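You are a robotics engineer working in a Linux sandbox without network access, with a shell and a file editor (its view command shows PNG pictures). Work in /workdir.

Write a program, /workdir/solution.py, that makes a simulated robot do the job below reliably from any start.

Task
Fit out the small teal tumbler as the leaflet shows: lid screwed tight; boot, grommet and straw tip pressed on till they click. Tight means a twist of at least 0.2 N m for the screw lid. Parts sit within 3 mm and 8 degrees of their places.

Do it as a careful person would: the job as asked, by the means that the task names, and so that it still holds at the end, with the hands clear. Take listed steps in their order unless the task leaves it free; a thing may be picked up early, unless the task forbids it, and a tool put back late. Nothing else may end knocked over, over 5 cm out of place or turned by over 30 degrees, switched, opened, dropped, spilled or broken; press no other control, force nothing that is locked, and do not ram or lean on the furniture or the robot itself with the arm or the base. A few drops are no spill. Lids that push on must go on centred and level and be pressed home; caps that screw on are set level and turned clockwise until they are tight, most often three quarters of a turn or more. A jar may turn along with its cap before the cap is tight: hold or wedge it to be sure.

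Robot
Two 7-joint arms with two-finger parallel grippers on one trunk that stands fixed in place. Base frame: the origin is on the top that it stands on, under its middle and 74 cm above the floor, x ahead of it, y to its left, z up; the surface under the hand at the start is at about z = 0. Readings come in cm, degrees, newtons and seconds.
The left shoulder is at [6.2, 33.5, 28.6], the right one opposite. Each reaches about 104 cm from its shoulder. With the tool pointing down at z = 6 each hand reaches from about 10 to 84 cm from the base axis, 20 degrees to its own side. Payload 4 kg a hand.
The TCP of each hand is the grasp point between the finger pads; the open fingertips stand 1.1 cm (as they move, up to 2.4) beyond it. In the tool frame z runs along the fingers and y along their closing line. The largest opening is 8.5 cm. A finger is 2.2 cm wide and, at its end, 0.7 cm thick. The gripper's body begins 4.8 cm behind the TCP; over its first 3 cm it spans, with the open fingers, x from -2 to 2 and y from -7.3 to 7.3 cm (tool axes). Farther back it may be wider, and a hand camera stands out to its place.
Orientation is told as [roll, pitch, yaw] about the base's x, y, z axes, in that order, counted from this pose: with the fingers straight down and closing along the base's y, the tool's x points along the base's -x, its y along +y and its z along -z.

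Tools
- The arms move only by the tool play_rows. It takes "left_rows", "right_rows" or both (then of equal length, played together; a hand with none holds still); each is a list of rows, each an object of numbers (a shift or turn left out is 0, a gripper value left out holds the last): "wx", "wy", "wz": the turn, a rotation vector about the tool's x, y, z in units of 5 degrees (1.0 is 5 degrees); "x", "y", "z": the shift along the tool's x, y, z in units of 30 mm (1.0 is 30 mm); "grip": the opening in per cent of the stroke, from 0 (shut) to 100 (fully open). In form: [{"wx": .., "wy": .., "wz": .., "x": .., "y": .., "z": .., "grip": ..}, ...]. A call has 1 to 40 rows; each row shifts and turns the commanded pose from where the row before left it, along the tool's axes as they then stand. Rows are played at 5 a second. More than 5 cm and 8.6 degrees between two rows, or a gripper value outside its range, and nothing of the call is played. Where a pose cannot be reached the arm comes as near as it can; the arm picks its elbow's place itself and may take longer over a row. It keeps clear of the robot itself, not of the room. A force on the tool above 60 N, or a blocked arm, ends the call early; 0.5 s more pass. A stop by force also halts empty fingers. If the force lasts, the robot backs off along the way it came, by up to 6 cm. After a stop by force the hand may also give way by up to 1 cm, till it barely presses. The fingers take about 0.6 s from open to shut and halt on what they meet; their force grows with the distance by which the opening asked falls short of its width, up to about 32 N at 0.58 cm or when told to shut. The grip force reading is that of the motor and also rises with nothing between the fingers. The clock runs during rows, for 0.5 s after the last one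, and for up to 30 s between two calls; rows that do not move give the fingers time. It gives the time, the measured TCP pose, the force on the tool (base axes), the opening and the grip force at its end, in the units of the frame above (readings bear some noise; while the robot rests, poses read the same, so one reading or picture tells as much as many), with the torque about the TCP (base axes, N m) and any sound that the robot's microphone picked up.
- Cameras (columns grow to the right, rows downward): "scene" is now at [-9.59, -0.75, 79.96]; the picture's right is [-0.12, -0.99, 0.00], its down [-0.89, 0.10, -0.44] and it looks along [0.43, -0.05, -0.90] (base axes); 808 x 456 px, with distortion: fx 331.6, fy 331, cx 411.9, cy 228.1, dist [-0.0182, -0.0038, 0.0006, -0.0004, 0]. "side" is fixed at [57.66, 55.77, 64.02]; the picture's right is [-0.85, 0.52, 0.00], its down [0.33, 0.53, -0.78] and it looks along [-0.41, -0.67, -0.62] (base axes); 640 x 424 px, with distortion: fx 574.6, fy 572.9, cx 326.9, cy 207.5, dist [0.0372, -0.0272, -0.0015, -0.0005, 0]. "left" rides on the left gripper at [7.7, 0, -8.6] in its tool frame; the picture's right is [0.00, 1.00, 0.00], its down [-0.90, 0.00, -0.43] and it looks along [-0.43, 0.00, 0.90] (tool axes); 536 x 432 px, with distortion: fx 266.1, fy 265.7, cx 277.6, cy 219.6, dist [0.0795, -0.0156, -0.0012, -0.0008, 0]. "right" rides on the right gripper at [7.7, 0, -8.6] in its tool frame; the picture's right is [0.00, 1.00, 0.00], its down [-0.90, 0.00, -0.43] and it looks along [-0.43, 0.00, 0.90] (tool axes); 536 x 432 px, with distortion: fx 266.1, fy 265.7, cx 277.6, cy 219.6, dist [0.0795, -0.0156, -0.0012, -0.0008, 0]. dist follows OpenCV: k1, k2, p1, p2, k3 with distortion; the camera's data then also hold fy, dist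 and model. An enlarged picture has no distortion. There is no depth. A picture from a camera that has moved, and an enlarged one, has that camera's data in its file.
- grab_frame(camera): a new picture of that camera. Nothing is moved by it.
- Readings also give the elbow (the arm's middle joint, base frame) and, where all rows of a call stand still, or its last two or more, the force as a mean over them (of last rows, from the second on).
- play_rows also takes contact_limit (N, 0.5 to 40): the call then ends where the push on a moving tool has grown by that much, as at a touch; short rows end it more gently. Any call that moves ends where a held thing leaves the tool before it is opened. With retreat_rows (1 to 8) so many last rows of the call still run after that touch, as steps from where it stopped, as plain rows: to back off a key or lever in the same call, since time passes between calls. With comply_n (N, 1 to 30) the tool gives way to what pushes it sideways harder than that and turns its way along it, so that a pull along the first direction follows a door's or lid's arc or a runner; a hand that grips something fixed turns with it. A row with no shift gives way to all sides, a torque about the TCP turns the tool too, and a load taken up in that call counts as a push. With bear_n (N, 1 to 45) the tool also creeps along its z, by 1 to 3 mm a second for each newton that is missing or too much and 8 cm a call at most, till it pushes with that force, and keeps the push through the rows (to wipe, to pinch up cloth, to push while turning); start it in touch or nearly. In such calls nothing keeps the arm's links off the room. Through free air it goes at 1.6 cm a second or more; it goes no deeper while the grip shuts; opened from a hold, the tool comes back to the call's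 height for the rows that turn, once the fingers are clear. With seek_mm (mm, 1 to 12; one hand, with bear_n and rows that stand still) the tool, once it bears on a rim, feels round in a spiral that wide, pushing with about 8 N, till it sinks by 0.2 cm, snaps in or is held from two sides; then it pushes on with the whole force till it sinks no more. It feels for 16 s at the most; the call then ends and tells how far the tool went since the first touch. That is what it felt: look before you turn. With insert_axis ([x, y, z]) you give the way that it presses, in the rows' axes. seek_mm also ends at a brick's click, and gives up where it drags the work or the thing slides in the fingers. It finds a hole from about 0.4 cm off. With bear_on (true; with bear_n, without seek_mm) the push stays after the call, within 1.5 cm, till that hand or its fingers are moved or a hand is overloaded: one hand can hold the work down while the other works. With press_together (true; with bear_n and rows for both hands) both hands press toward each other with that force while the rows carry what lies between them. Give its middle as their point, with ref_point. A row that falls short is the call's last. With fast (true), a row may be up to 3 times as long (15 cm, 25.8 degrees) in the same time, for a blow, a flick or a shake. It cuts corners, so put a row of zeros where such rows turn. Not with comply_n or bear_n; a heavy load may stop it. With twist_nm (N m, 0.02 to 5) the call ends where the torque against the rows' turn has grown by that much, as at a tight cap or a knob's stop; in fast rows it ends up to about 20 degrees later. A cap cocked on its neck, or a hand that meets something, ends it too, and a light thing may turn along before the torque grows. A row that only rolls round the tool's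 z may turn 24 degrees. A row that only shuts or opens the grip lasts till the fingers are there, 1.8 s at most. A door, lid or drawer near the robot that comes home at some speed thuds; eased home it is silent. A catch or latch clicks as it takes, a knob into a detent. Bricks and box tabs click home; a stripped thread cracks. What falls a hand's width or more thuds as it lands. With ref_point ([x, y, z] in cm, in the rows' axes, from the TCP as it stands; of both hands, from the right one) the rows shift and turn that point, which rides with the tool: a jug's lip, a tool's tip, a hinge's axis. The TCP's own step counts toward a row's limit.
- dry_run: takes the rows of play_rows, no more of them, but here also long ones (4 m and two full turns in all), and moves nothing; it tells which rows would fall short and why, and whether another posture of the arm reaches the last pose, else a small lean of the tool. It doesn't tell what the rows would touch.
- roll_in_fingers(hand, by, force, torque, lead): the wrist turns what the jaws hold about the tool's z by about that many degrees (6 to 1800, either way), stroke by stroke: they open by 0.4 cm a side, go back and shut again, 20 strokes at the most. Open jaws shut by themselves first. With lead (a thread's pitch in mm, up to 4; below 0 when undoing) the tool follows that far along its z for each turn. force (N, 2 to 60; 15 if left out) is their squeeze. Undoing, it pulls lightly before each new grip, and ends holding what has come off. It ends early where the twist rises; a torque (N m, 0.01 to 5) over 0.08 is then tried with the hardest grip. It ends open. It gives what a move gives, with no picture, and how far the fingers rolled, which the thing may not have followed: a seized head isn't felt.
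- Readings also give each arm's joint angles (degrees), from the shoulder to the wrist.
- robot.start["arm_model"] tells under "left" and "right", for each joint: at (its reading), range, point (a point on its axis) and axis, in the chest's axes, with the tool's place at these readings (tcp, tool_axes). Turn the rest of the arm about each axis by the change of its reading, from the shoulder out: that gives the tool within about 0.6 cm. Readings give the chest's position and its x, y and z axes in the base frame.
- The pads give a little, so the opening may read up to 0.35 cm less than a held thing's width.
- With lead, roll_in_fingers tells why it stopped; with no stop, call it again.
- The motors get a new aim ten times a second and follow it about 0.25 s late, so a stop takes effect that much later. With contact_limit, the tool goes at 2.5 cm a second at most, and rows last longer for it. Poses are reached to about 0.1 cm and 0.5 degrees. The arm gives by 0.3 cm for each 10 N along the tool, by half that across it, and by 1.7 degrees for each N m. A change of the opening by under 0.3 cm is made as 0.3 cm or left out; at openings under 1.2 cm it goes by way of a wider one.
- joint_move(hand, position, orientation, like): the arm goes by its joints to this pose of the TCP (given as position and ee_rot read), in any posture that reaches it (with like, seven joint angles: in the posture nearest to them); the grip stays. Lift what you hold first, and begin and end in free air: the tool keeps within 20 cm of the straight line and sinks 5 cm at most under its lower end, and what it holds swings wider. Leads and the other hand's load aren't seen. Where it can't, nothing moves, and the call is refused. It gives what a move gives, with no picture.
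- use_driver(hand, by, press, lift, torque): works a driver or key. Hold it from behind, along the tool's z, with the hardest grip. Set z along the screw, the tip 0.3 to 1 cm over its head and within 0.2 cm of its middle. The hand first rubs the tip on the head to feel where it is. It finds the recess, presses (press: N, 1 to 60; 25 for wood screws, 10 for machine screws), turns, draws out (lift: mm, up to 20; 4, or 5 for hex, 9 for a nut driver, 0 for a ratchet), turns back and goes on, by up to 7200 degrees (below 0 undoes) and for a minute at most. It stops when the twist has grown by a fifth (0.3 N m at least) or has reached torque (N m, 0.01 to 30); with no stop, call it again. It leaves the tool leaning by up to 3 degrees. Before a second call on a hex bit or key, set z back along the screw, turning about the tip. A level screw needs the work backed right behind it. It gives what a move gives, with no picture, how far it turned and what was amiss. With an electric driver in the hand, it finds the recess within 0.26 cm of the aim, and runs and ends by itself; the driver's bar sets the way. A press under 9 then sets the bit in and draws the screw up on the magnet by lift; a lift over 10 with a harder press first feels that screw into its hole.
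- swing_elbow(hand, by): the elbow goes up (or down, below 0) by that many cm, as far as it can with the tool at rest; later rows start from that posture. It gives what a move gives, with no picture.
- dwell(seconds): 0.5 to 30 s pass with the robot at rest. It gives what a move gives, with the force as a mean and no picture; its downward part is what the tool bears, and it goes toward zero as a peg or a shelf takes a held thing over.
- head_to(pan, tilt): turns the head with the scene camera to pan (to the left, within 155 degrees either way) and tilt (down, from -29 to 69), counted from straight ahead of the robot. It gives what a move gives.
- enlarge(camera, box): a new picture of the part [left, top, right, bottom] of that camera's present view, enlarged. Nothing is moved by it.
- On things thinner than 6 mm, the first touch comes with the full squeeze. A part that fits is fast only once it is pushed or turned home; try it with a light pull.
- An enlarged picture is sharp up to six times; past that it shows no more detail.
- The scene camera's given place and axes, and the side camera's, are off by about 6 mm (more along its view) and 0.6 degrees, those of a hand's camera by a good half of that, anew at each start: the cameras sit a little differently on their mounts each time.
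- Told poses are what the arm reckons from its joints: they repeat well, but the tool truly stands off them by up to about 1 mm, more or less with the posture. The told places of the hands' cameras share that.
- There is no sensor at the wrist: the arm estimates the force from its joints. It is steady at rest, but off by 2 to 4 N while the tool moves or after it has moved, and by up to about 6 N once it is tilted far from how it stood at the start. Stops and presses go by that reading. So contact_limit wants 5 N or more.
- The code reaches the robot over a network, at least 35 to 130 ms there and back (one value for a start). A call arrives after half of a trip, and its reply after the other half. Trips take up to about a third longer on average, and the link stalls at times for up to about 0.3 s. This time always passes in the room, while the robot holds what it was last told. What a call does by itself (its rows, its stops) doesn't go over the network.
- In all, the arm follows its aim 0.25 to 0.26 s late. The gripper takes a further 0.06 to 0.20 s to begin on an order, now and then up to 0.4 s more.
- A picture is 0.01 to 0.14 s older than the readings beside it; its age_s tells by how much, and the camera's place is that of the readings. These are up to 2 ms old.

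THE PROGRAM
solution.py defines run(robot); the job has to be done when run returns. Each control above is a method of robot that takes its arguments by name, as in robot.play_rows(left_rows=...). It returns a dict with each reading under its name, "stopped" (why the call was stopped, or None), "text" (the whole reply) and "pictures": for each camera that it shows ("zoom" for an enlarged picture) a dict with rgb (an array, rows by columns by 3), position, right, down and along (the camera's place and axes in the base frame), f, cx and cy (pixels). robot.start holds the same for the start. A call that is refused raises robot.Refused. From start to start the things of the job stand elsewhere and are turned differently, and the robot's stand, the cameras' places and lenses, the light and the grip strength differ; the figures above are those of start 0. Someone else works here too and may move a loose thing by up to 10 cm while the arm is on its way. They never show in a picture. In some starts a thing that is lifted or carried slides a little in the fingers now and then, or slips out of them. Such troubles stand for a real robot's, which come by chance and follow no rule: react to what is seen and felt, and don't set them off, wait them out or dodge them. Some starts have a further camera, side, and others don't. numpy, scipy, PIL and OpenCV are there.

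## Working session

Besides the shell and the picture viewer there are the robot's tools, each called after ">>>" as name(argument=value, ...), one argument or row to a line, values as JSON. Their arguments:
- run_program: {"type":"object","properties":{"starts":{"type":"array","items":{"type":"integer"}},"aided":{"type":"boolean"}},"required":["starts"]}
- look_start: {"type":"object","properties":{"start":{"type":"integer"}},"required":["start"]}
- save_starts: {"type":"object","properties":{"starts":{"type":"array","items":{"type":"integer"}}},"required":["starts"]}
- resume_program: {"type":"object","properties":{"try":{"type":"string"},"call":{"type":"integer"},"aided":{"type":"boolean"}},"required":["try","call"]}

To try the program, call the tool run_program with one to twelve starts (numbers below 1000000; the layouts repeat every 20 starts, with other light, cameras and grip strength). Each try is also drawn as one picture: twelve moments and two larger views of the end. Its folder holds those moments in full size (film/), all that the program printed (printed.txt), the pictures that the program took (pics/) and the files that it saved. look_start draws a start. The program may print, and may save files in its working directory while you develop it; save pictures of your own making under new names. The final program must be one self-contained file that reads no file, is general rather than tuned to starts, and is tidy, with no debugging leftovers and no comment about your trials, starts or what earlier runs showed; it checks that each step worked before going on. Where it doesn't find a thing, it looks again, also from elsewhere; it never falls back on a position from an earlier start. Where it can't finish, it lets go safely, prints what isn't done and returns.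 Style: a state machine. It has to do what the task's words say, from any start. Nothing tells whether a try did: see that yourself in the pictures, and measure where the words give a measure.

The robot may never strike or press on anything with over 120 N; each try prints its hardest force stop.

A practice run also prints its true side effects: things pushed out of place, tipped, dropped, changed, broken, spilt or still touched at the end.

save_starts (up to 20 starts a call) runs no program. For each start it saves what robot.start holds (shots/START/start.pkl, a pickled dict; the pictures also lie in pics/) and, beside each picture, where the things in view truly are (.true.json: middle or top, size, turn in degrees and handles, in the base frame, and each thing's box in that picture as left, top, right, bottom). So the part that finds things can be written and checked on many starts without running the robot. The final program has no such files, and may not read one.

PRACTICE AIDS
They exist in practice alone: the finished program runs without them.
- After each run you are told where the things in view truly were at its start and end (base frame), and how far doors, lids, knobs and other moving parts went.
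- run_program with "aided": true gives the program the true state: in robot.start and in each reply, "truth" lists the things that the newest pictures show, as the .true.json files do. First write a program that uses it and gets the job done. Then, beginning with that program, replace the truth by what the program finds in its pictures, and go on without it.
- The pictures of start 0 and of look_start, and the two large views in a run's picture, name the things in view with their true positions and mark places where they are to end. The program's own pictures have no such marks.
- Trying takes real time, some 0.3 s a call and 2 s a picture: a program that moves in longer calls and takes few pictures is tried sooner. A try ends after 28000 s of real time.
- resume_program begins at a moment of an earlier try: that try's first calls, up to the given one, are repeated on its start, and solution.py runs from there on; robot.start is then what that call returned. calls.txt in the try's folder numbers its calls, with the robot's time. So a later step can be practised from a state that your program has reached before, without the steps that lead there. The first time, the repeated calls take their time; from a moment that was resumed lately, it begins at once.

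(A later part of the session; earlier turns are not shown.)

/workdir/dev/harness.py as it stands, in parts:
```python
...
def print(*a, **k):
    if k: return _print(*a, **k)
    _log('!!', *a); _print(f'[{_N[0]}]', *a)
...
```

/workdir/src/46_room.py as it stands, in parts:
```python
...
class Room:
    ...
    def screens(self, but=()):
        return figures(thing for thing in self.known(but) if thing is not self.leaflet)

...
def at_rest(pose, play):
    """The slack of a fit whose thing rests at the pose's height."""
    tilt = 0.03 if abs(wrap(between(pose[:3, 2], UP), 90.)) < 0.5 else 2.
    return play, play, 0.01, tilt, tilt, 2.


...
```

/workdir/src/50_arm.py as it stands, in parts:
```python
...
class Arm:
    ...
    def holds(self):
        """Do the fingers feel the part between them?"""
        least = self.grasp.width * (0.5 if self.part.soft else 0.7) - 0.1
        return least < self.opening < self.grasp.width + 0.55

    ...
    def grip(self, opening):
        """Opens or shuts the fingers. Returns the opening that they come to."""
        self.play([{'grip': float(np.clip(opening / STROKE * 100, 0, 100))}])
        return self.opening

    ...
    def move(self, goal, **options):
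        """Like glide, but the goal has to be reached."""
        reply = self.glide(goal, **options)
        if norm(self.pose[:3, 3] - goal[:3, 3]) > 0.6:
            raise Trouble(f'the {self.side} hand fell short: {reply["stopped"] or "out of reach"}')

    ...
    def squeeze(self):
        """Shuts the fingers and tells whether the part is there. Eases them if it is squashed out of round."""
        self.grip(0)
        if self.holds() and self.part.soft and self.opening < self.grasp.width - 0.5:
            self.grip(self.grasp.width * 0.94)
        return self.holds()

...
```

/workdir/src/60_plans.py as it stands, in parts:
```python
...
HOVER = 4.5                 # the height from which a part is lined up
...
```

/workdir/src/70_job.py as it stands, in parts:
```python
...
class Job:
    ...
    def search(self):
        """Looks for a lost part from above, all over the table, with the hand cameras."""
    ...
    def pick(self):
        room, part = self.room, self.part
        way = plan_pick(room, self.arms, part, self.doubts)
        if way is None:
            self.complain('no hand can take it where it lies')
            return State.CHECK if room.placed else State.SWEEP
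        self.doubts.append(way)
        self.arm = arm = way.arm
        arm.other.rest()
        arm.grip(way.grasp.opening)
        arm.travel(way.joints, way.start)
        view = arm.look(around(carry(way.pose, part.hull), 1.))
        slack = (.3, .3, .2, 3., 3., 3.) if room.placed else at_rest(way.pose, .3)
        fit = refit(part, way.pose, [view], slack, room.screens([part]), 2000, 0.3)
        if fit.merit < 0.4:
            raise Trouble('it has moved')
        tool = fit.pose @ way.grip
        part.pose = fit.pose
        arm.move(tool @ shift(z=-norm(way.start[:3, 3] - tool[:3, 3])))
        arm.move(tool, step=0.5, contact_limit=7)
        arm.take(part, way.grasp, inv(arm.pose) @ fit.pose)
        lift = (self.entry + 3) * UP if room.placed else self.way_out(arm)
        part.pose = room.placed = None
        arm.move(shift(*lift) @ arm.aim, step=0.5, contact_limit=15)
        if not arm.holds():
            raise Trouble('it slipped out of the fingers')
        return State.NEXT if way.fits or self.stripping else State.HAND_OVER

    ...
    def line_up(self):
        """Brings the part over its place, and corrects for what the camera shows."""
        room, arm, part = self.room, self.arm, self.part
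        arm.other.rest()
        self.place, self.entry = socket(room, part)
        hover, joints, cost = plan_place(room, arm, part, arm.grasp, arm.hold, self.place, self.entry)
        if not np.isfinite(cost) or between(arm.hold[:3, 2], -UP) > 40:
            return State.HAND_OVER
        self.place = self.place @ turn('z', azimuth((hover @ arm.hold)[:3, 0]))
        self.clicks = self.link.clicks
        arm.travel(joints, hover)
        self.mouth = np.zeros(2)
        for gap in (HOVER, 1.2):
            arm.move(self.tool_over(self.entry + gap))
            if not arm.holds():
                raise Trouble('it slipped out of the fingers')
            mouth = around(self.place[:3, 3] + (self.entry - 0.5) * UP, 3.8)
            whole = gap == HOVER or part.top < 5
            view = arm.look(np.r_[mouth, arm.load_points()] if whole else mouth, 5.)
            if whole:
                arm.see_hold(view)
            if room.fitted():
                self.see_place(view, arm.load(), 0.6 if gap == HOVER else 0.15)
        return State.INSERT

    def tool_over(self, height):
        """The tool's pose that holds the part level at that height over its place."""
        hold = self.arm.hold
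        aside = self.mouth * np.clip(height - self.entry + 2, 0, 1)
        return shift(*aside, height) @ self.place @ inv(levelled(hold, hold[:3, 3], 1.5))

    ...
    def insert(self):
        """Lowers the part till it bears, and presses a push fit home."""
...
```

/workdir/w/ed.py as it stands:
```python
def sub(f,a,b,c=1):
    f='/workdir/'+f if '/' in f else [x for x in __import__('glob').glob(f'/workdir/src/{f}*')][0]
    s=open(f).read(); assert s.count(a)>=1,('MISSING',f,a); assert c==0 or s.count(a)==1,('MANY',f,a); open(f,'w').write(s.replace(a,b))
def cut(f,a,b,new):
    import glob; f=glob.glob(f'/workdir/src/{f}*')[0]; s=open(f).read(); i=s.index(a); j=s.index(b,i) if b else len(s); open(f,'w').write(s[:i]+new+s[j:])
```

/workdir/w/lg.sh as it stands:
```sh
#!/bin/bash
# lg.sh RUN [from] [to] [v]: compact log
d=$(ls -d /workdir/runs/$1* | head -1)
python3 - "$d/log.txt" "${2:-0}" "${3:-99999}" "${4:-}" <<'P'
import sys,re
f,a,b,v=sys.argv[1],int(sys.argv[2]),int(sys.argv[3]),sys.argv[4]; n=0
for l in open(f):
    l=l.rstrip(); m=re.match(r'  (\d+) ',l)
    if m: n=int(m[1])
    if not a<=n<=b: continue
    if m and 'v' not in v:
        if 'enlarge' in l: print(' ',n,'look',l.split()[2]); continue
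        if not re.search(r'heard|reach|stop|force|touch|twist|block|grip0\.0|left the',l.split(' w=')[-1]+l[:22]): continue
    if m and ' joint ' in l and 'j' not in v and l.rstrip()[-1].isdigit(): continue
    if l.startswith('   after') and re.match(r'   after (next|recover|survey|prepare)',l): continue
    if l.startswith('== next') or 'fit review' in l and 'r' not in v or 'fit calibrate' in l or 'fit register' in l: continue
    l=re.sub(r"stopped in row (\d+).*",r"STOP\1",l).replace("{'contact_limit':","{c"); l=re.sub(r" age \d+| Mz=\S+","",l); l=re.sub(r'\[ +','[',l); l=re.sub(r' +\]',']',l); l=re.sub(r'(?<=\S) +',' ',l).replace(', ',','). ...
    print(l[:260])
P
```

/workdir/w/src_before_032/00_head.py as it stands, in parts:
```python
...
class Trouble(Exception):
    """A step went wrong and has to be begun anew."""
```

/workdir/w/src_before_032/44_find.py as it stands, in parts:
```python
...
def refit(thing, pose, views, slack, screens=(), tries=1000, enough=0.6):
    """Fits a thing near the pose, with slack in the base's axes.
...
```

View /workdir/w/m.png

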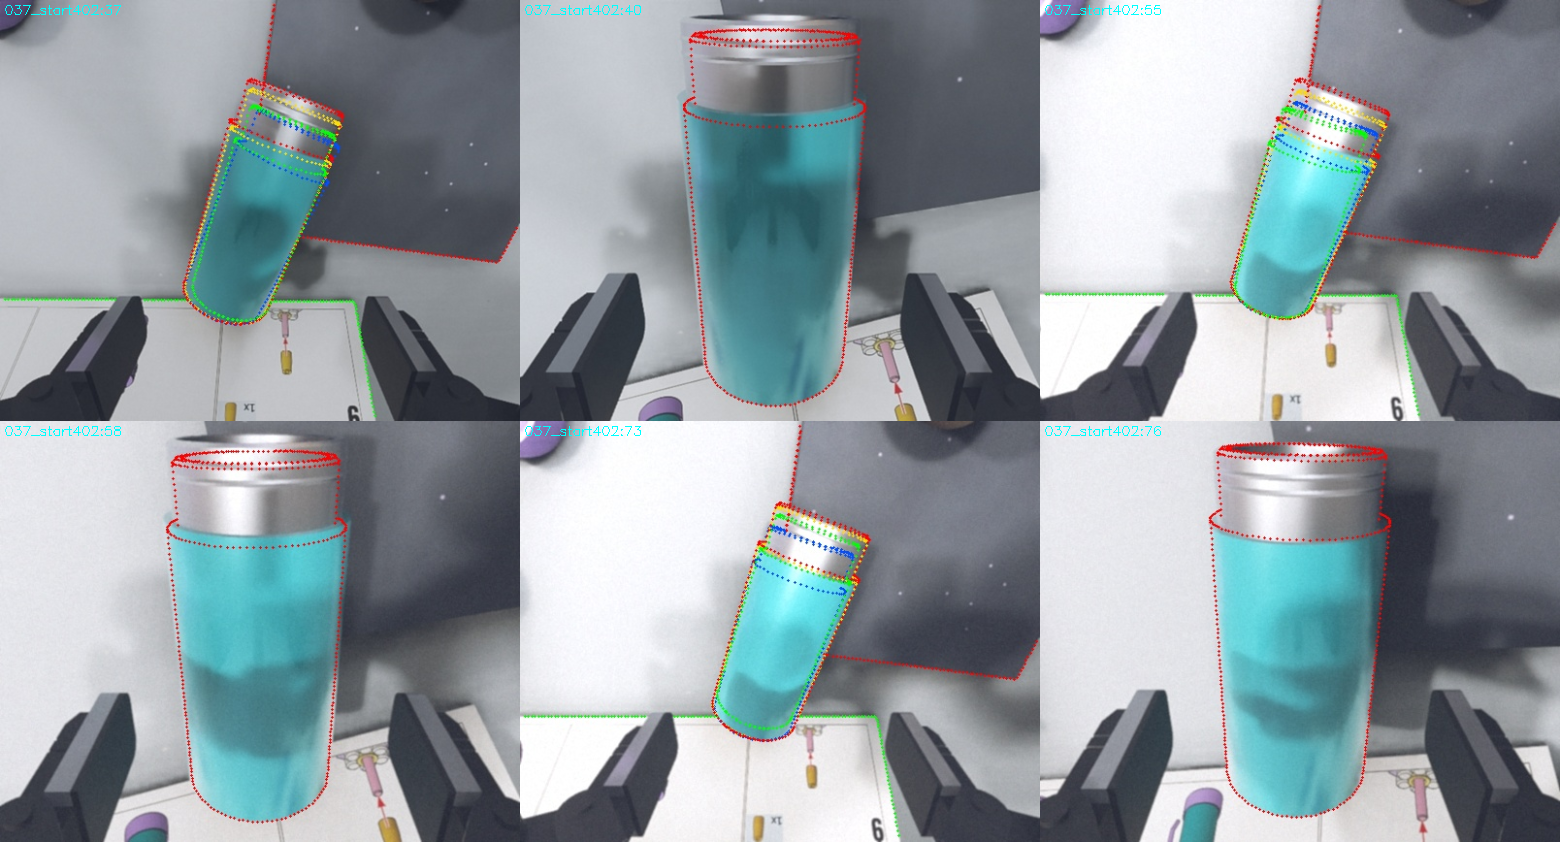

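```bash
cd /workdir; python3 - <<'E'
import glob,re
for f in sorted(glob.glob('/workdir/runs/0[23]*/log.txt')):
    st=None; out=[]
    L=open(f).read().split('\n')
    for i,l in enumerate(L):
        if l.startswith('=='): st=l.split()[1:3]
        m=re.search(r'^  (\d+) . grip0.0 .* r=(\[.*?\]).* w=(\S+) T(\S+ \S+ \S+)',l)
        if m and st[0] in('pick','hand_over') and st[1] in('grommet','daisy','boot'): out.append((st[1][0]+st[0][0],m[1],float(m[3]),m[4].replace(' ','')))
    if any(o[0][0]=='g' and .5<o[2]<1.8 or o[0][0]=='d' and .5<o[2]<3.1 or o[0][0]=='b' and .5<o[2]<5.5 for o in out): print(f.split('/')[-2],*[' '.join(map(str,o))+';' for o in out])
E
w/lg.sh 037_start402 350 372 v | grep -E ' (l|r) (grip|n)' | cut -c1-170;  w/lg.sh 037_start403 270 279 v | grep -E ' (l|r) (grip|n)' | cut -c1-170
```

```text
020_start0 gp 243 1.43 [25.4,-11.6,2.0]/1; dp 420 3.51 [23.8,-16.7,3.2]/4;
021_start0 gp 255 1.43 [25.4,-11.6,2.0]/2; dp 336 3.51 [23.7,-16.8,3.2]/3;
021_start1 gp 243 1.41 [21.9,-5.6,2.0]/1;
021_start2 gp 271 1.43 [27.9,-25.1,2.0]/1; dp 392 3.53 [28.2,-30.5,3.2]/2;
022_start101 gp 296 1.51 [21.8,-5.5,2.0]/3; dp 364 3.53 [20.4,-10.8,3.3]/5;
022_start103 gp 269 1.51 [20.7,-15.6,2.0]/0; dp 344 3.53 [19.2,-20.8,3.2]/2;
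022_start115 gp 507 0.92 [22.8,-5.8,0.8]/178;
022_start116 gp 319 1.49 [22.1,-13.5,2.0]/1; dp 412 3.53 [22.1,-19.1,3.2]/4;
023_start104 bp 38 4.44 [23.9,-10.7,1.3]/0; gp 285 1.45 [25.7,-19.9,0.8]/0; dp 358 3.51 [23.6,-30.3,3.2]/3;
023_start105 gp 252 1.35 [22.9,-14.6,2.0]/3; dp 318 3.51 [22.2,-20.0,3.3]/5;
023_start108 gp 266 1.45 [22.5,-9.7,1.0]/50; gp 286 1.45 [36.1,2.7,0.9]/51; dp 435 3.52 [20.7,-19.5,3.3]/6; dp 464 3.52 [22.9,1.1,15.3]/3; dp 496 3.52 [23.0,1.1,15.3]/1;
023_start111 gp 264 1.4 [24.1,-15.7,0.9]/51; gp 291 1.44 [38.1,-3.8,0.8]/1; dp 363 3.53 [20.3,-25.1,3.2]/4;
023_start115 bp 36 4.65 [23.3,1.7,1.3]/0; gp 321 0.92 [24.7,1.1,0.8]/177; gh 334 1.32 [39.2,1.7,25.9]/73; dp 428 3.53 [23.3,-18.2,3.2]/5;
023_start116 gp 260 1.49 [22.1,-13.5,2.0]/1; dp 332 3.53 [22.1,-19.1,3.2]/4;
024_start202 gp 267 1.4 [27.9,-25.1,2.0]/1; dp 432 3.53 [28.2,-30.6,3.2]/2;
024_start206 gp 274 1.48 [22.4,-20.4,2.1]/7; dp 430 3.53 [22.5,-25.8,3.2]/3;
024_start207 gp 281 1.4 [23.4,-20.1,2.0]/5; dp 353 3.53 [23.5,-25.7,3.2]/2;
024_start209 gp 288 1.36 [27.0,-15.1,2.0]/1; dp 365 3.51 [25.9,-20.4,3.3]/5;
024_start210 gp 258 1.44 [26.5,-15.1,2.0]/0; dp 345 3.51 [25.3,-20.5,3.2]/1;
024_start212 gp 354 1.44 [31.2,-9.8,0.9]/51; gp 406 0.84 [25.0,-20.8,2.6]/176; gh 419 1.71 [37.8,-9.4,28.8]/79; dp 499 3.53 [21.2,-16.2,3.2]/2;
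024_start214 gp 283 1.37 [18.2,-1.6,2.0]/1; dp 373 3.53 [16.7,-6.9,3.2]/2;
024_start218 gp 262 1.39 [27.6,-16.2,2.0]/1; dp 345 3.54 [26.1,-21.5,3.2]/2;
025_start202 gp 267 1.4 [27.9,-25.1,2.0]/0; dp 345 3.53 [28.3,-30.6,3.2]/1;
025_start212 gp 321 1.44 [31.1,-9.8,0.9]/51; dp 394 3.53 [21.2,-16.1,3.2]/3;
025_start213 gp 322 1.39 [22.0,-13.3,2.0]/1; dp 396 3.53 [20.6,-18.8,3.2]/4;
025_start217 gp 262 1.44 [27.7,-15.1,2.0]/1; dp 408 3.51 [28.5,-20.4,3.2]/4;
026_start300 gp 301 1.36 [25.5,-11.6,2.0]/1; dp 423 3.52 [23.8,-16.9,3.3]/6; dp 426 0.0 [23.8,-16.9,3.2]/0; dp 453 3.52 [23.8,-16.9,3.2]/1;
026_start301 gp 327 1.52 [21.9,-5.6,2.0]/1; dp 401 3.52 [20.3,-10.7,3.2]/4; dp 455 3.52 [26.7,5.7,15.3]/2; dp 528 3.52 [26.8,5.7,15.3]/1;
026_start303 gp 320 1.48 [20.7,-15.5,2.0]/3; dp 409 3.53 [19.3,-20.9,3.3]/5;
026_start305 gp 331 1.44 [23.0,-14.5,2.0]/1; gp 366 1.48 [36.8,4.6,1.1]/90; gp 406 1.44 [35.6,-6.5,1.1]/90; gp 489 2.18 [23.3,-2.5,14.4]/26; dp 719 3.51 [22.1,-20.1,3.3]/6;
026_start311 gp 339 1.43 [24.0,-15.6,1.0]/51; gp 364 1.43 [38.1,-4.1,0.9]/51; gp 394 1.43 [34.8,-2.5,0.9]/51; dp 471 3.51 [20.1,-25.3,3.2]/1;
026_start319 gp 317 1.4 [23.1,-13.7,2.0]/0; dp 392 3.52 [23.2,-19.2,3.2]/3;
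027_start320 gp 295 1.4 [25.4,-11.6,2.0]/1; dp 407 3.52 [23.7,-16.8,3.3]/6;
027_start325 gp 290 1.48 [23.0,-14.6,2.0]/0; dp 360 3.55 [22.2,-19.8,3.2]/4;
028_start320 dp 440 3.52 [23.7,-16.8,3.3]/5; dp 576 3.52 [21.6,-1.5,15.3]/3; dp 651 2.4 [39.0,-7.0,0.6]/6;
030_start320 dp 651 2.4 [39.1,-7.0,0.7]/7;
031_start322 gp 272 1.36 [28.0,-25.1,2.0]/1; dp 355 3.53 [28.3,-30.6,3.2]/2; dp 358 0.0 [29.3,-30.5,3.3]/49; dp 559 2.25 [29.4,-30.5,3.3]/48; dh 571 2.6 [29.9,2.9,28.4]/102;
031_start324 gp 320 1.36 [25.6,-19.9,0.8]/1; dp 399 3.53 [23.4,-30.3,3.2]/4;
031_start326 gp 385 1.33 [22.4,-20.4,2.0]/1; dp 460 3.51 [22.6,-25.9,3.3]/5;
031_start327 gp 376 1.51 [23.2,-20.3,2.1]/9; dp 486 3.52 [23.4,-25.8,3.3]/5;
031_start329 gp 289 1.4 [27.0,-15.2,2.0]/1; dp 443 3.51 [25.9,-20.5,3.2]/1;
031_start330 gp 364 1.48 [26.6,-15.2,2.0]/1;
031_start334 gp 359 1.48 [18.2,-1.6,2.0]/0; dp 470 3.52 [16.7,-6.8,3.2]/2;
035_start329 dp 514 2.32 [28.2,6.8,0.6]/178;
036_start329 dp 520 2.28 [32.3,4.1,0.6]/179;
037_start400 gp 262 1.41 [25.5,-11.6,2.0]/1; dp 376 3.51 [23.7,-16.8,3.2]/5;
037_start401 gp 261 1.37 [21.9,-5.6,2.0]/1; dp 347 3.51 [20.4,-10.9,3.2]/2;
037_start402 gp 301 1.51 [28.0,-25.1,2.0]/5; gp 359 1.51 [28.1,-25.1,2.0]/4; dp 459 3.51 [28.3,-30.7,3.2]/3;
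037_start403 gp 275 1.43 [20.7,-15.6,2.0]/1; gp 324 1.43 [20.8,-15.5,2.0]/4; dp 422 3.51 [19.3,-20.8,3.2]/3;
037_start404 bp 41 4.39 [24.0,-10.6,1.3]/0; gp 349 1.35 [25.7,-20.0,0.8]/2; dp 450 3.53 [23.5,-30.3,3.2]/2;
037_start405 gp 264 1.44 [23.1,-14.6,2.0]/4; dp 375 3.51 [22.1,-19.8,3.2]/4;
037_start406 gp 305 1.4 [22.6,-20.2,2.0]/4; dp 422 3.52 [22.7,-25.8,3.2]/3;
037_start407 gp 270 1.43 [23.3,-20.2,2.0]/1; dp 366 3.53 [23.6,-25.7,3.2]/4;
037_start408 gp 331 1.4 [22.4,-9.7,1.0]/47; gp 352 1.4 [36.0,3.0,1.0]/54; dp 451 3.51 [20.7,-19.6,3.2]/3;
037_start409 gp 281 1.47 [26.9,-15.2,2.0]/1; dp 435 3.51 [25.9,-20.5,3.2]/1;
037_start410 gp 261 1.49 [26.6,-15.1,2.0]/2; dp 372 3.53 [25.2,-20.3,3.2]/5;
037_start411 gp 295 1.48 [24.2,-15.7,1.0]/51; gp 315 1.44 [37.9,-4.1,0.9]/51; dp 435 3.52 [20.2,-25.3,3.2]/3;
  350 l grip3.5 t=642.6 p=[33.96,44.97,46.99] r=[0.1,0.0,-180.0] F=[-1.3,-0.3,-1.6] w=3.51 T[28.0,-25.1,2.0]/0 T[27.6,-13.4,6.8]/0
  357 l n2 t=656.3 p=[28.13,-25.01,6.53] r=[-0.1,0.0,-120.0] F=[1.0,0.5,1.6] w=3.51 T[28.0,-25.1,2.0]/0 T[27.6,-13.4,6.8]/0
  358 l n6 t=658.1 p=[28.14,-25.04,4.36] r=[-0.1,0.0,-120.0] F=[0.6,0.6,0.6] w=3.51 T[28.0,-25.1,2.0]/0 T[27.6,-13.4,6.8]/0 {c 7}
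  359 l grip0.0 t=659.3 p=[28.15,-25.05,4.39] r=[-0.1,0.0,-120.0] F=[0.4,-0.3,1.1] w=1.51 T[28.1,-25.1,2.0]/4 T[27.6,-13.4,6.8]/0
  360 l grip2.0 t=660.5 p=[28.11,-25.04,4.38] r=[-0.1,0.0,-120.0] F=[-0.1,0.1,0.6] w=2.08 T[28.0,-25.1,2.0]/0 T[27.6,-13.4,6.8]/0
  361 l n10 t=663.1 p=[28.1,-25.07,8.37] r=[-0.1,0.0,-120.0] F=[0.3,-0.6,0.2] w=2.08 T[28.0,-25.1,5.9]/2 T[27.6,-13.4,6.8]/0 {c 15}
  366 l n2 t=674.2 p=[27.57,-13.48,21.47] r=[-0.1,0.1,104.9] F=[-1.0,-0.3,1.0] w=2.08 T[27.5,-13.5,19.0]/1 T[27.6,-13.4,6.8]/0
  368 l n3 t=676.3 p=[27.8,-13.52,18.55] r=[1.2,1.9,105.8] F=[-1.8,-1.2,-0.8] w=2.16 T[27.7,-13.6,16.1]/1 T[27.6,-13.4,6.8]/0
  370 l n2 t=677.6 p=[27.74,-13.43,17.99] r=[0.2,-0.1,105.3] F=[-1.1,0.4,1.3] w=2.16 T[27.7,-13.4,15.5]/2 T[27.6,-13.4,6.8]/0
  371 l n2 t=678.6 p=[27.7,-13.5,17.75] r=[0.2,-0.1,105.3] F=[-2.4,0.9,1.1] w=2.16 T[27.6,-13.5,15.3]/2 T[27.6,-13.4,6.8]/0
  372 l n2 t=679.6 p=[27.68,-13.53,17.5] r=[0.2,-0.1,105.3] F=[-1.5,0.6,2.3] w=2.16 T[27.6,-13.5,15.0]/2 T[27.6,-13.4,6.8]/0
  273 l n2 t=476.6 p=[20.86,-15.55,6.58] r=[0.1,-0.1,89.9] F=[0.7,-1.2,-0.3] w=3.32 T[20.7,-15.6,2.0]/0 T[19.2,-4.5,6.8]/0
  274 l n5 t=478.2 p=[20.81,-15.5,4.61] r=[0.1,-0.2,89.9] F=[1.0,-0.9,0.7] w=3.27 T[20.7,-15.6,2.0]/0 T[19.2,-4.5,6.8]/0 {c 7}
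  275 l grip0.0 t=479.2 p=[20.81,-15.5,4.62] r=[0.1,-0.2,89.9] F=[0.8,-1.1,0.7] w=1.43 T[20.7,-15.6,2.0]/1 T[19.2,-4.5,6.8]/0
  276 l grip2.0 t=480.4 p=[20.81,-15.5,4.62] r=[0.1,-0.2,89.9] F=[0.8,-1.1,0.5] w=2.08 T[20.8,-15.6,2.0]/0 T[19.2,-4.5,6.8]/0
  277 l n9 t=482.8 p=[20.8,-15.53,8.64] r=[0.0,0.0,89.9] F=[0.6,-0.2,-0.8] w=2.0 T[20.7,-15.5,2.0]/0 T[19.2,-4.5,6.8]/0 {c 15}
```

```bash
cd /workdir; grep -n -i -A9 'def take' w/src_before_032/50_arm.py; grep -n -i 'ease\|squeeze' w/src_before_032/*.py w/src_before_027/*.py | cut -c1-220; grep -l 'grommet is not seen in the fingers' runs/*/log.txt; grep -A3 -h 'grip0.0.* w=1.[345]' runs/02[4-7]*/log.txt | grep -E 'n9|n10|grip[12]' | awk '{for(i=1;i<=NF;i++) if($i~/^w=/) print $3,$i}' | sort | uniq -c | sort -k2 | tr '\n' ';'
```

```text
299:    def take(self, part, grasp, hold):
300-        """Shuts the fingers on a part."""
301-        self.part, self.grasp, self.hold = part, grasp, hold
302-        self.grip(0)
303-        if not self.holds():
304-            self.let_go()
305-            raise Trouble(f'the fingers missed the {part.name}')
306-
307-    def let_go(self):
308-        if self.grasp.by_wall:          # a pad wedges in a ring unless it slides along the wall
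runs/037_start402/log.txt
runs/037_start403/log.txt
      1 n10 w=1.35;      2 n10 w=1.36;      1 n10 w=1.37;      1 n10 w=1.39;      2 n10 w=1.4;      2 n10 w=1.43;      2 n10 w=1.44;      3 n10 w=1.48;      1 n10 w=1.52;      4 n9 w=1.4;      1 n9 w=1.43;      3 n9 w=1.44;      1 n9 w=1.48;
```

```bash
cd /workdir; w/lg.sh 027_start325 288 312 v | grep -vE 'fit|after' | cut -c1-170; grep -n 'soft' w/src_before_032/*.py | cut -c1-200
```

```text
  288 r n2 t=475.5 p=[23.14,-14.52,6.56] r=[0.0,0.0,-135.8] F=[-1.7,2.6,2.5] w=3.28 T[23.0,-14.5,2.0]/0 T[23.8,-3.2,6.8]/0
  289 r n5 t=477.2 p=[23.06,-14.54,4.63] r=[0.0,0.0,-135.8] F=[-1.7,1.4,2.3] w=3.28 T[23.0,-14.5,2.0]/0 T[23.8,-3.2,6.8]/0 {c 7}
  290 r grip0.0 t=478.2 p=[23.06,-14.54,4.63] r=[0.0,0.0,-135.8] F=[-1.4,1.2,2.4] w=1.48 T[23.0,-14.6,2.0]/0 T[23.8,-3.2,6.8]/0
  291 r n10 t=480.8 p=[23.07,-14.52,8.57] r=[0.0,0.0,-135.8] F=[-2.3,2.1,0.5] w=1.48 T[23.0,-14.5,5.9]/0 T[23.8,-3.2,6.8]/0 {c 15}
== line_up grommet [291]
  294 r n2 t=486.1 p=[23.84,-3.24,21.68] r=[0.1,0.2,-135.1] F=[-2.6,1.1,3.9] w=1.48 T[23.8,-3.3,19.0]/0 T[23.8,-3.2,6.8]/0
  295 enlarge right [203,176,352,296]
     held grommet at [23.83 -3.26 19.02] err [0.03 0.04 0.02] tilt 1.0/0 | top lid at [23.82 -3.19 12.85] err [0.02 0.01 0.05] tilt 0.0/0
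  296 r n3 t=487.6 p=[23.79,-3.19,18.4] r=[0.1,0.2,-135.0] F=[-2.7,1.7,1.4] w=2.04 T[23.8,-3.2,15.7]/0 T[23.8,-3.2,6.8]/0
  297 enlarge right [214,193,343,297]
     held grommet at [23.8 -3.22 15.73] err [-0. -0.02 -0.07] tilt 0.7/0 | top lid at [23.83 -3.21 12.85] err [0.03 -0.01 0.05] tilt 0.0/0
== insert grommet [297]
  298 r n2 t=488.9 p=[23.79,-3.21,18.11] r=[0.1,0.2,-135.6] F=[-4.0,1.6,1.2] w=2.16 T[23.8,-3.2,15.5]/0 T[23.8,-3.2,6.8]/0
  299 r n2 t=489.9 p=[23.82,-3.17,17.85] r=[0.1,0.2,-135.6] F=[-3.1,1.6,0.7] w=2.16 T[23.8,-3.2,15.2]/0 T[23.8,-3.2,6.8]/0
  300 r n2 t=491.0 p=[23.81,-3.15,17.63] r=[0.1,0.2,-135.6] F=[-3.1,1.2,1.7] w=2.16 T[23.8,-3.2,15.0]/0 T[23.8,-3.2,6.8]/0
  301 r n9 t=493.0 p=[23.84,-3.15,16.71] r=[0.1,0.2,-135.5] F=[-2.0,-0.1,2.7] w=2.16 T[23.8,-3.2,14.1]/0 T[23.8,-3.2,6.8]/0 {c 6.0} STOP7
  302 r n4 t=494.3 p=[23.86,-3.17,16.72] r=[0.0,0.1,-135.6] F=[-2.0,0.0,1.3] w=2.16 T[23.8,-3.2,14.1]/0 T[23.8,-3.2,6.8]/0 {c 6.0} STOP3
  303 r n2 t=495.4 p=[23.86,-3.15,16.71] r=[0.0,0.1,-135.6] F=[-2.1,-0.3,3.7] w=2.16 T[23.8,-3.2,14.1]/0 T[23.8,-3.2,6.8]/0
  304 r n2 t=496.4 p=[23.87,-3.12,16.7] r=[0.0,0.1,-135.6] F=[-2.3,-0.5,6.5] w=2.16 T[23.9,-3.2,14.1]/0 T[23.8,-3.2,6.8]/0
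  305 r n2 t=497.4 p=[23.88,-3.13,16.69] r=[0.0,0.2,-135.6] F=[-2.3,-0.4,8.8] w=2.16 T[23.9,-3.2,14.0]/0 T[23.8,-3.2,6.8]/0
  306 r n2 t=498.4 p=[23.89,-3.07,16.67] r=[0.0,0.2,-135.6] F=[-2.7,-1.6,13.6] w=2.16 T[23.9,-3.1,14.0]/0 T[23.8,-3.2,6.7]/0
  307 r n2 t=499.4 p=[23.86,-3.04,16.66] r=[0.1,0.3,-135.6] F=[-2.0,-1.7,16.5] w=2.16 T[23.8,-3.1,14.0]/0 T[23.8,-3.1,6.7]/0
  308 r n2 t=500.4 p=[23.9,-3.01,16.68] r=[0.1,0.3,-135.6] F=[-2.6,-1.7,19.6] w=2.16 T[23.9,-3.0,14.0]/0 T[23.8,-3.1,6.7]/0
  309 r n2 t=501.4 p=[23.85,-3.04,16.55] r=[0.0,0.4,-135.6] F=[-1.7,-1.0,19.1] w=2.16 T[23.8,-3.1,13.9]/0 T[23.8,-3.1,6.7]/0 heard: snap
  310 r grip3.3 t=502.9 p=[23.87,-3.03,16.57] r=[0.0,0.4,-135.6] F=[-1.8,0.2,1.9] w=3.28 T[23.9,-3.1,14.0]/0 T[23.9,-3.1,6.8]/0
  311 r n5 t=504.5 p=[23.85,-3.13,19.88] r=[0.0,-0.3,-135.6] F=[-2.0,0.5,0.1] w=3.28 T[23.9,-3.1,14.0]/0 T[23.9,-3.1,6.8]/0
== check grommet [311]
w/src_before_032/42_things.py:68:    def __init__(self, *description, seat, grasps, click=None, slant=0., reversible=False, soft=False, **more):
w/src_before_032/42_things.py:74:        self.soft = soft                # does it squash in the grip?
w/src_before_032/42_things.py:113:             [rod(3.25, 0, 2.6)], rests=lying(0, 180, 25, 90), seat=0., soft=True,
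w/src_before_032/42_things.py:144:             click=.85, soft=True,
w/src_before_032/42_things.py:157:             reversible=True, soft=True,
w/src_before_032/42_things.py:162:             [rod(.65, 0, 2.62)], rests=lying(0, 90, 180), stand=2.6, seat=18., click=0., soft=True,
w/src_before_032/50_arm.py:106:        squash = np.diag([1., min(1., self.opening / self.grasp.width) if self.part.soft else 1., 1., 1.])
w/src_before_032/50_arm.py:111:        least = self.grasp.width * (0.5 if self.part.soft else 0.7) - 0.1
```

```bash
cd /workdir; python3 - <<'E'
import sys; sys.path.insert(0,'w')
from ed import *
sub('50','''        """Shuts the fingers and tells whether the part is there. Eases them if it is squashed out of round."""
        self.grip(0)
        if self.holds() and self.part.soft and self.opening < self.grasp.width - 0.5:''','''        """Shuts the fingers and tells whether the part is there.

        Eases them if it is squashed out of round, unless it needs the hard grip to be pressed home."""
        self.grip(0)
        if self.holds() and self.part.soft and self.part.click is None and self.opening < self.grasp.width - 0.5:''')
sub('70','''        slack = (.3, .3, .2, 3., 3., 3.) if room.placed else at_rest(way.pose, .3)
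        fit = refit(part, way.pose, [view], slack, room.screens([part]), 2000, 0.3)
        if fit.merit < 0.4:
            raise Trouble('it has moved')
''','''        for slack in [at_rest(way.pose, .3)] * (not room.placed) + [(.3, .3, .3, 3., 3., 3.)]:
            fit = refit(part, way.pose, [view], slack, room.screens([part]), 2000, 0.3)
            if fit.merit > 0.4:
                break
        else:
            raise Trouble('it has moved')
''')
sub('70','''        for gap in (HOVER, 1.2):
            arm.move(self.tool_over(self.entry + gap))''','''        for first, gap in ((True, HOVER), (False, HOVER if part.name in ('lid', 'daisy') else 1.2)):    # these hide more
            arm.move(self.tool_over(self.entry + gap))''')
sub('70','''            whole = gap == HOVER or part.top < 5''','''            whole = first or part.top < 5''')
sub('70','''0.6 if gap == HOVER else 0.15)''','''0.6 if first else 0.15)''')
E
w/lg.sh 037_start404 152 215 v | grep -vE 'settled|look_for 0... [^s]|board' | cut -c1-180
```

```text
  154 enlarge left [150,170,328,313]
     fit pick:seal score 0.95 shown 0.83 step [0.04 0.08 -0.] [-0. -0. 0.]
  155 l n2 t=249.5 p=[22.06,13.53,7.28] r=[-0.1,0.0,133.9] F=[-1.3,-0.5,-1.3] w=2.48 T[23.5,15.1,2.9]/0 T[27.3,-7.2,6.8]/0
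  156 l n5 t=251.1 p=[22.0,13.53,5.33] r=[-0.1,-0.1,133.9] F=[-1.5,-1.1,0.4] w=2.48 T[23.5,15.1,2.9]/0 T[27.3,-7.2,6.8]/0 {c 7}
  157 l grip0.0 t=252.3 p=[22.0,13.52,5.33] r=[-0.1,-0.1,133.9] F=[-1.7,-0.9,0.4] w=1.09 T[23.5,15.1,3.0]/2 T[27.3,-7.2,6.8]/0
  158 l n9 t=254.8 p=[22.02,13.54,9.34] r=[-0.2,0.0,133.9] F=[-0.6,-2.7,-0.7] w=1.09 T[23.5,15.0,7.0]/2 T[27.3,-7.2,6.8]/0 {c 15}
   after pick cpu 0.4: seal at [23.52 14.94 6.96] err [0.02 -0.06 -0.04] tilt 0.1/2
== line_up seal [158]
  162 l n2 t=261.9 p=[25.31,-8.44,20.41] r=[-0.1,0.1,120.0] F=[0.0,-0.3,-0.6] w=1.09 T[27.1,-7.3,18.1]/2 T[27.3,-7.2,6.8]/0
  163 enlarge left [139,168,327,320]
     fit see_hold score 0.80 shown 0.65 step [0.01 0.07 -0.01] [1.53 -1.15 -0.16]
     fit see_hold score 0.81 shown 0.65 step [0.02 0.08 -0.08] [1.15 -0.95 0.34]
     fit cup_shift score 0.58 shown 0.45 step [0.22 0.01 0.] [0. -0.01 0.]
     held seal at [27.05 -7.47 18.09] err [-0.05 -0.17 -0.01] tilt 1.8/2 | top handle at [26.64 -8.64 8.51] err [0.14 -0.14 0.11] tilt 0.0/0
  164 l n3 t=263.5 p=[25.63,-8.29,17.03] r=[1.4,1.1,119.9] F=[-1.1,-1.7,0.0] w=1.09 T[27.3,-7.3,14.6]/1 T[27.3,-7.2,6.8]/0
  165 enlarge left [149,185,319,322]
     fit see_hold score 0.84 shown 0.65 step [0.02 0.04 -0.01] [0.02 -0.34 -0.1]
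     fit see_hold score 0.84 shown 0.65 step [0.03 0.05 -0.05] [-0.3 -0.15 0.26]
     fit cup_shift score 0.55 shown 0.30 step [-0.03 0.03 0.] [-0. 0. -0.]
     held seal at [27.31 -7.42 14.66] err [0.01 -0.12 -0.04] tilt 0.3/1 | top handle at [26.61 -8.6 8.51] err [0.11 -0.1 0.11] tilt 0.0/0
   after line_up cpu 1.0: seal at [27.31 -7.42 14.66] err [0.01 -0.12 -0.04] tilt 0.3/1
== insert seal [165]
  166 l n2 t=264.9 p=[25.62,-8.31,16.72] r=[1.4,1.1,119.9] F=[-2.3,-0.6,0.0] w=1.09 T[27.3,-7.3,14.4]/1 T[27.3,-7.2,6.8]/0
  167 l n2 t=265.9 p=[25.62,-8.22,16.51] r=[1.4,1.1,119.9] F=[-2.2,-0.6,1.1] w=1.09 T[27.3,-7.2,14.1]/1 T[27.3,-7.2,6.8]/0
  168 l n2 t=266.9 p=[25.6,-8.35,16.28] r=[1.4,1.1,119.9] F=[-2.2,-0.1,0.4] w=1.09 T[27.3,-7.3,13.9]/1 T[27.3,-7.2,6.8]/0
  169 l n9 t=269.2 p=[25.55,-8.27,15.36] r=[1.4,1.0,119.9] F=[-2.2,0.4,1.0] w=1.09 T[27.3,-7.2,13.0]/1 T[27.3,-7.2,6.8]/0 {c 6.0} STOP9
  170 l n4 t=270.5 p=[25.59,-8.33,15.36] r=[1.5,1.4,119.9] F=[-2.6,-0.2,0.8] w=1.09 T[27.3,-7.3,13.0]/1 T[27.3,-7.2,6.8]/0 {c 6.0} STOP3
  171 l grip1.6 t=271.5 p=[25.58,-8.34,15.37] r=[1.5,1.4,119.9] F=[-2.8,-0.9,0.5] w=1.55 T[27.5,-7.2,13.0]/1 T[27.4,-7.2,6.8]/1
  172 l n4 t=272.9 p=[25.6,-8.38,15.25] r=[1.3,1.8,119.9] F=[-2.9,0.6,7.6] w=1.58 T[27.4,-7.3,12.9]/0 T[27.3,-7.3,6.8]/0 {c 12}
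  173 l grip2.5 t=274.4 p=[25.55,-8.43,15.32] r=[1.3,1.9,119.8] F=[-2.8,-1.5,2.9] w=2.48 T[27.7,-7.1,13.0]/2 T[27.5,-7.2,6.8]/2
  174 l n5 t=276.0 p=[25.56,-8.24,18.82] r=[1.5,1.3,119.8] F=[-1.9,-1.4,-0.7] w=2.48 T[27.9,-6.8,16.5]/1 T[27.3,-7.2,6.8]/0
   after insert cpu 0.0: seal at [27.3 -7.42 12.93] err [-0.6 -0.62 -3.57] tilt 0.0/1
== check seal [174]
  176 l grip8.5 t=279.4 p=[27.31,-7.39,25.37] r=[0.2,0.1,119.8] F=[0.8,-3.0,-0.9] w=8.51 T[40.9,-3.7,0.4]/0 T[27.3,-7.2,6.8]/0 heard: thud
  177 enlarge left [186,112,364,256]
     fit cup_shift score 0.79 shown 0.51 step [0.09 -0.1 0.] [-0. -0. -0.]
     fit <genexpr>:seal score 0.37 shown 0.95 step [-0.04 -0. -0.2] [0.07 -0.07 0.06]
     fit <genexpr>:seal score 0.49 shown 0.95 step [0.52 -0.49 0.65] [11.82 3.5 -0.46]
     look_on_cup seal: none
!! seal: it is not seen in its place
   after check cpu 1.9: seal at [27.39 -7.52 12.93] err [-13.51 -3.82 12.53] tilt 0.0/0
== check seal [177]
  179 l grip8.5 t=284.6 p=[27.41,-7.51,25.32] r=[0.2,-0.1,149.8] F=[-0.9,0.0,-0.6] w=8.51 T[40.9,-3.7,0.4]/0 T[27.3,-7.2,6.8]/0
  180 enlarge left [189,112,368,256]
     fit cup_shift score 0.86 shown 0.47 step [0.11 0.1 0.] [0. -0.01 -0.]
     fit <genexpr>:seal score 0.38 shown 0.80 step [0.06 0. -0.82] [0.06 0.19 0.16]
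     fit <genexpr>:seal score 0.47 shown 1.00 step [0.08 -0.03 -0.26] [5.01 8.36 0.89]
     look_on_cup seal: none
!! seal: it is not seen in its place
   after check cpu 1.9: seal: none
== survey seal [180]
  185 head_to
  186 grab_frame scene
  187 enlarge scene [138,1,755,348]
  188 enlarge scene [244,133,505,280]
  189 enlarge scene [392,162,665,316]
     look_for 0.84 seal at [40.84 -3.86 0.37] err [-0.06 -0.16 -0.03] tilt 0.1/0
     look_for 0.84 straw at [35.25 -34.27 8.85] err [0.35 -0.47 -0.25] tilt 0.4/0
== inspect seal [189]
  194 l grip8.5 t=319.7 p=[40.78,-3.87,8.39] r=[0.1,0.0,0.0] F=[-0.1,-3.4,-0.5] w=8.51 T[40.9,-3.7,0.4]/0 T[27.3,-7.2,6.8]/0
  195 enlarge left [104,51,450,329]
     fit look_for:seal score 0.87 shown 1.00 step [-0.13 -0.01 -0.01] [-0.01 0.12 -0.01]
     look_for 0.86 seal at [40.61 -3.86 0.56] err [-0.29 -0.16 0.16] tilt 2.3/0
   after inspect cpu 1.8: seal at [40.68 -3.86 0.42] err [-0.22 -0.16 0.02] tilt 0.0/0
== pick seal [195]
  196 l grip2.5 t=322.7 p=[40.78,-3.87,8.38] r=[0.1,0.0,0.0] F=[-0.1,-3.3,-0.5] w=2.57 T[40.9,-3.7,0.4]/0 T[27.3,-7.2,6.8]/0
  199 enlarge left [151,169,329,312]
     fit pick:seal score 0.90 shown 0.83 step [0.14 -0.12 0.01] [-0. -0. 0.]
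  200 l n2 t=329.6 p=[38.84,-3.45,4.77] r=[0.3,-0.1,74.7] F=[-0.6,1.2,-1.7] w=2.57 T[40.9,-3.7,0.4]/0 T[27.3,-7.2,6.8]/0
  201 l n5 t=331.3 p=[38.89,-3.43,2.83] r=[0.3,-0.1,74.7] F=[0.3,-2.1,-0.6] w=2.57 T[40.9,-3.7,0.4]/0 T[27.3,-7.2,6.8]/0 {c 7}
  202 l grip0.0 t=332.5 p=[38.88,-3.43,2.83] r=[0.3,-0.1,74.7] F=[0.6,-2.1,-0.5] w=1.12 T[40.8,-3.9,0.5]/2 T[27.3,-7.2,6.8]/0
  203 l n10 t=335.1 p=[37.4,-3.44,6.83] r=[0.3,-0.1,74.7] F=[-1.9,-1.2,0.0] w=1.12 T[39.3,-3.9,4.5]/1 T[27.3,-7.2,6.8]/0 {c 15}
   after pick cpu 0.4: seal at [39.33 -3.99 4.43] err [0.03 -0.09 -0.07] tilt 0.0/1
== line_up seal [203]
  206 l n2 t=341.4 p=[27.4,-5.34,20.43] r=[0.2,-0.2,0.0] F=[0.5,-2.4,-0.6] w=1.12 T[27.4,-7.3,18.1]/1 T[27.3,-7.2,6.8]/0
  207 enlarge left [135,160,334,320]
     fit see_hold score 0.85 shown 0.71 step [0.1 -0.02 -0.01] [1.54 0.53 0.71]
     fit see_hold score 0.85 shown 0.70 step [0.13 -0. -0.06] [1.48 1.02 0.76]
     fit cup_shift score 0.54 shown 0.58 step [-0.35 0.03 0.] [-0.02 -0. 0.]
     held seal at [27.25 -7.38 18.1] err [-0.15 -0.08 -0.] tilt 1.7/1 | top handle at [26.37 -8.54 8.51] err [-0.23 -0.04 0.11] tilt 0.0/0
  208 l n3 t=342.9 p=[27.15,-5.33,17.12] r=[1.8,-0.7,0.4] F=[0.4,-0.6,0.4] w=1.12 T[27.2,-7.2,14.7]/0 T[27.3,-7.2,6.8]/0
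  209 enlarge left [143,173,324,319]
     fit see_hold score 0.86 shown 0.70 step [-0.01 -0.01 -0.01] [0.25 0.14 0.05]
     fit see_hold score 0.86 shown 0.70 step [0.01 -0. -0.05] [0.1 0.45 0.08]
     fit cup_shift score 0.63 shown 0.42 step [0.05 -0.01 -0.] [0. -0. 0.]
     held seal at [27.04 -7.32 14.74] err [-0.16 -0.12 0.04] tilt 0.3/0 | top handle at [26.42 -8.55 8.51] err [-0.18 -0.05 0.11] tilt 0.0/0
   after line_up cpu 0.7: seal at [27.04 -7.32 14.74] err [-0.16 -0.12 0.04] tilt 0.3/0
== insert seal [209]
  210 l n2 t=344.3 p=[27.15,-5.36,16.79] r=[1.8,-0.6,0.4] F=[0.0,-0.7,0.0] w=1.12 T[27.2,-7.2,14.4]/0 T[27.3,-7.2,6.8]/0
  211 l n2 t=345.3 p=[27.2,-5.38,16.52] r=[1.8,-0.7,0.4] F=[-1.5,-0.6,0.9] w=1.12 T[27.2,-7.2,14.1]/0 T[27.3,-7.2,6.8]/0
  212 l n2 t=346.3 p=[27.17,-5.37,16.33] r=[1.8,-0.6,0.4] F=[-1.5,-1.2,0.9] w=1.12 T[27.2,-7.2,13.9]/0 T[27.3,-7.2,6.8]/0
  213 l n9 t=348.7 p=[27.22,-5.38,15.35] r=[2.1,-0.8,0.4] F=[-1.5,-0.9,1.7] w=1.12 T[27.3,-7.2,13.0]/1 T[27.3,-7.2,6.8]/0 {c 6.0} STOP9
  214 l n4 t=350.0 p=[27.23,-5.39,15.36] r=[2.1,-0.8,0.4] F=[-1.4,-0.8,1.5] w=1.12 T[27.3,-7.2,13.0]/1 T[27.3,-7.2,6.8]/0 {c 6.0} STOP3
  215 l grip1.6 t=351.0 p=[27.24,-5.37,15.39] r=[2.1,-0.9,0.5] F=[-1.5,-0.6,2.1] w=1.58 T[27.3,-7.5,13.0]/0 T[27.3,-7.3,6.8]/1
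```

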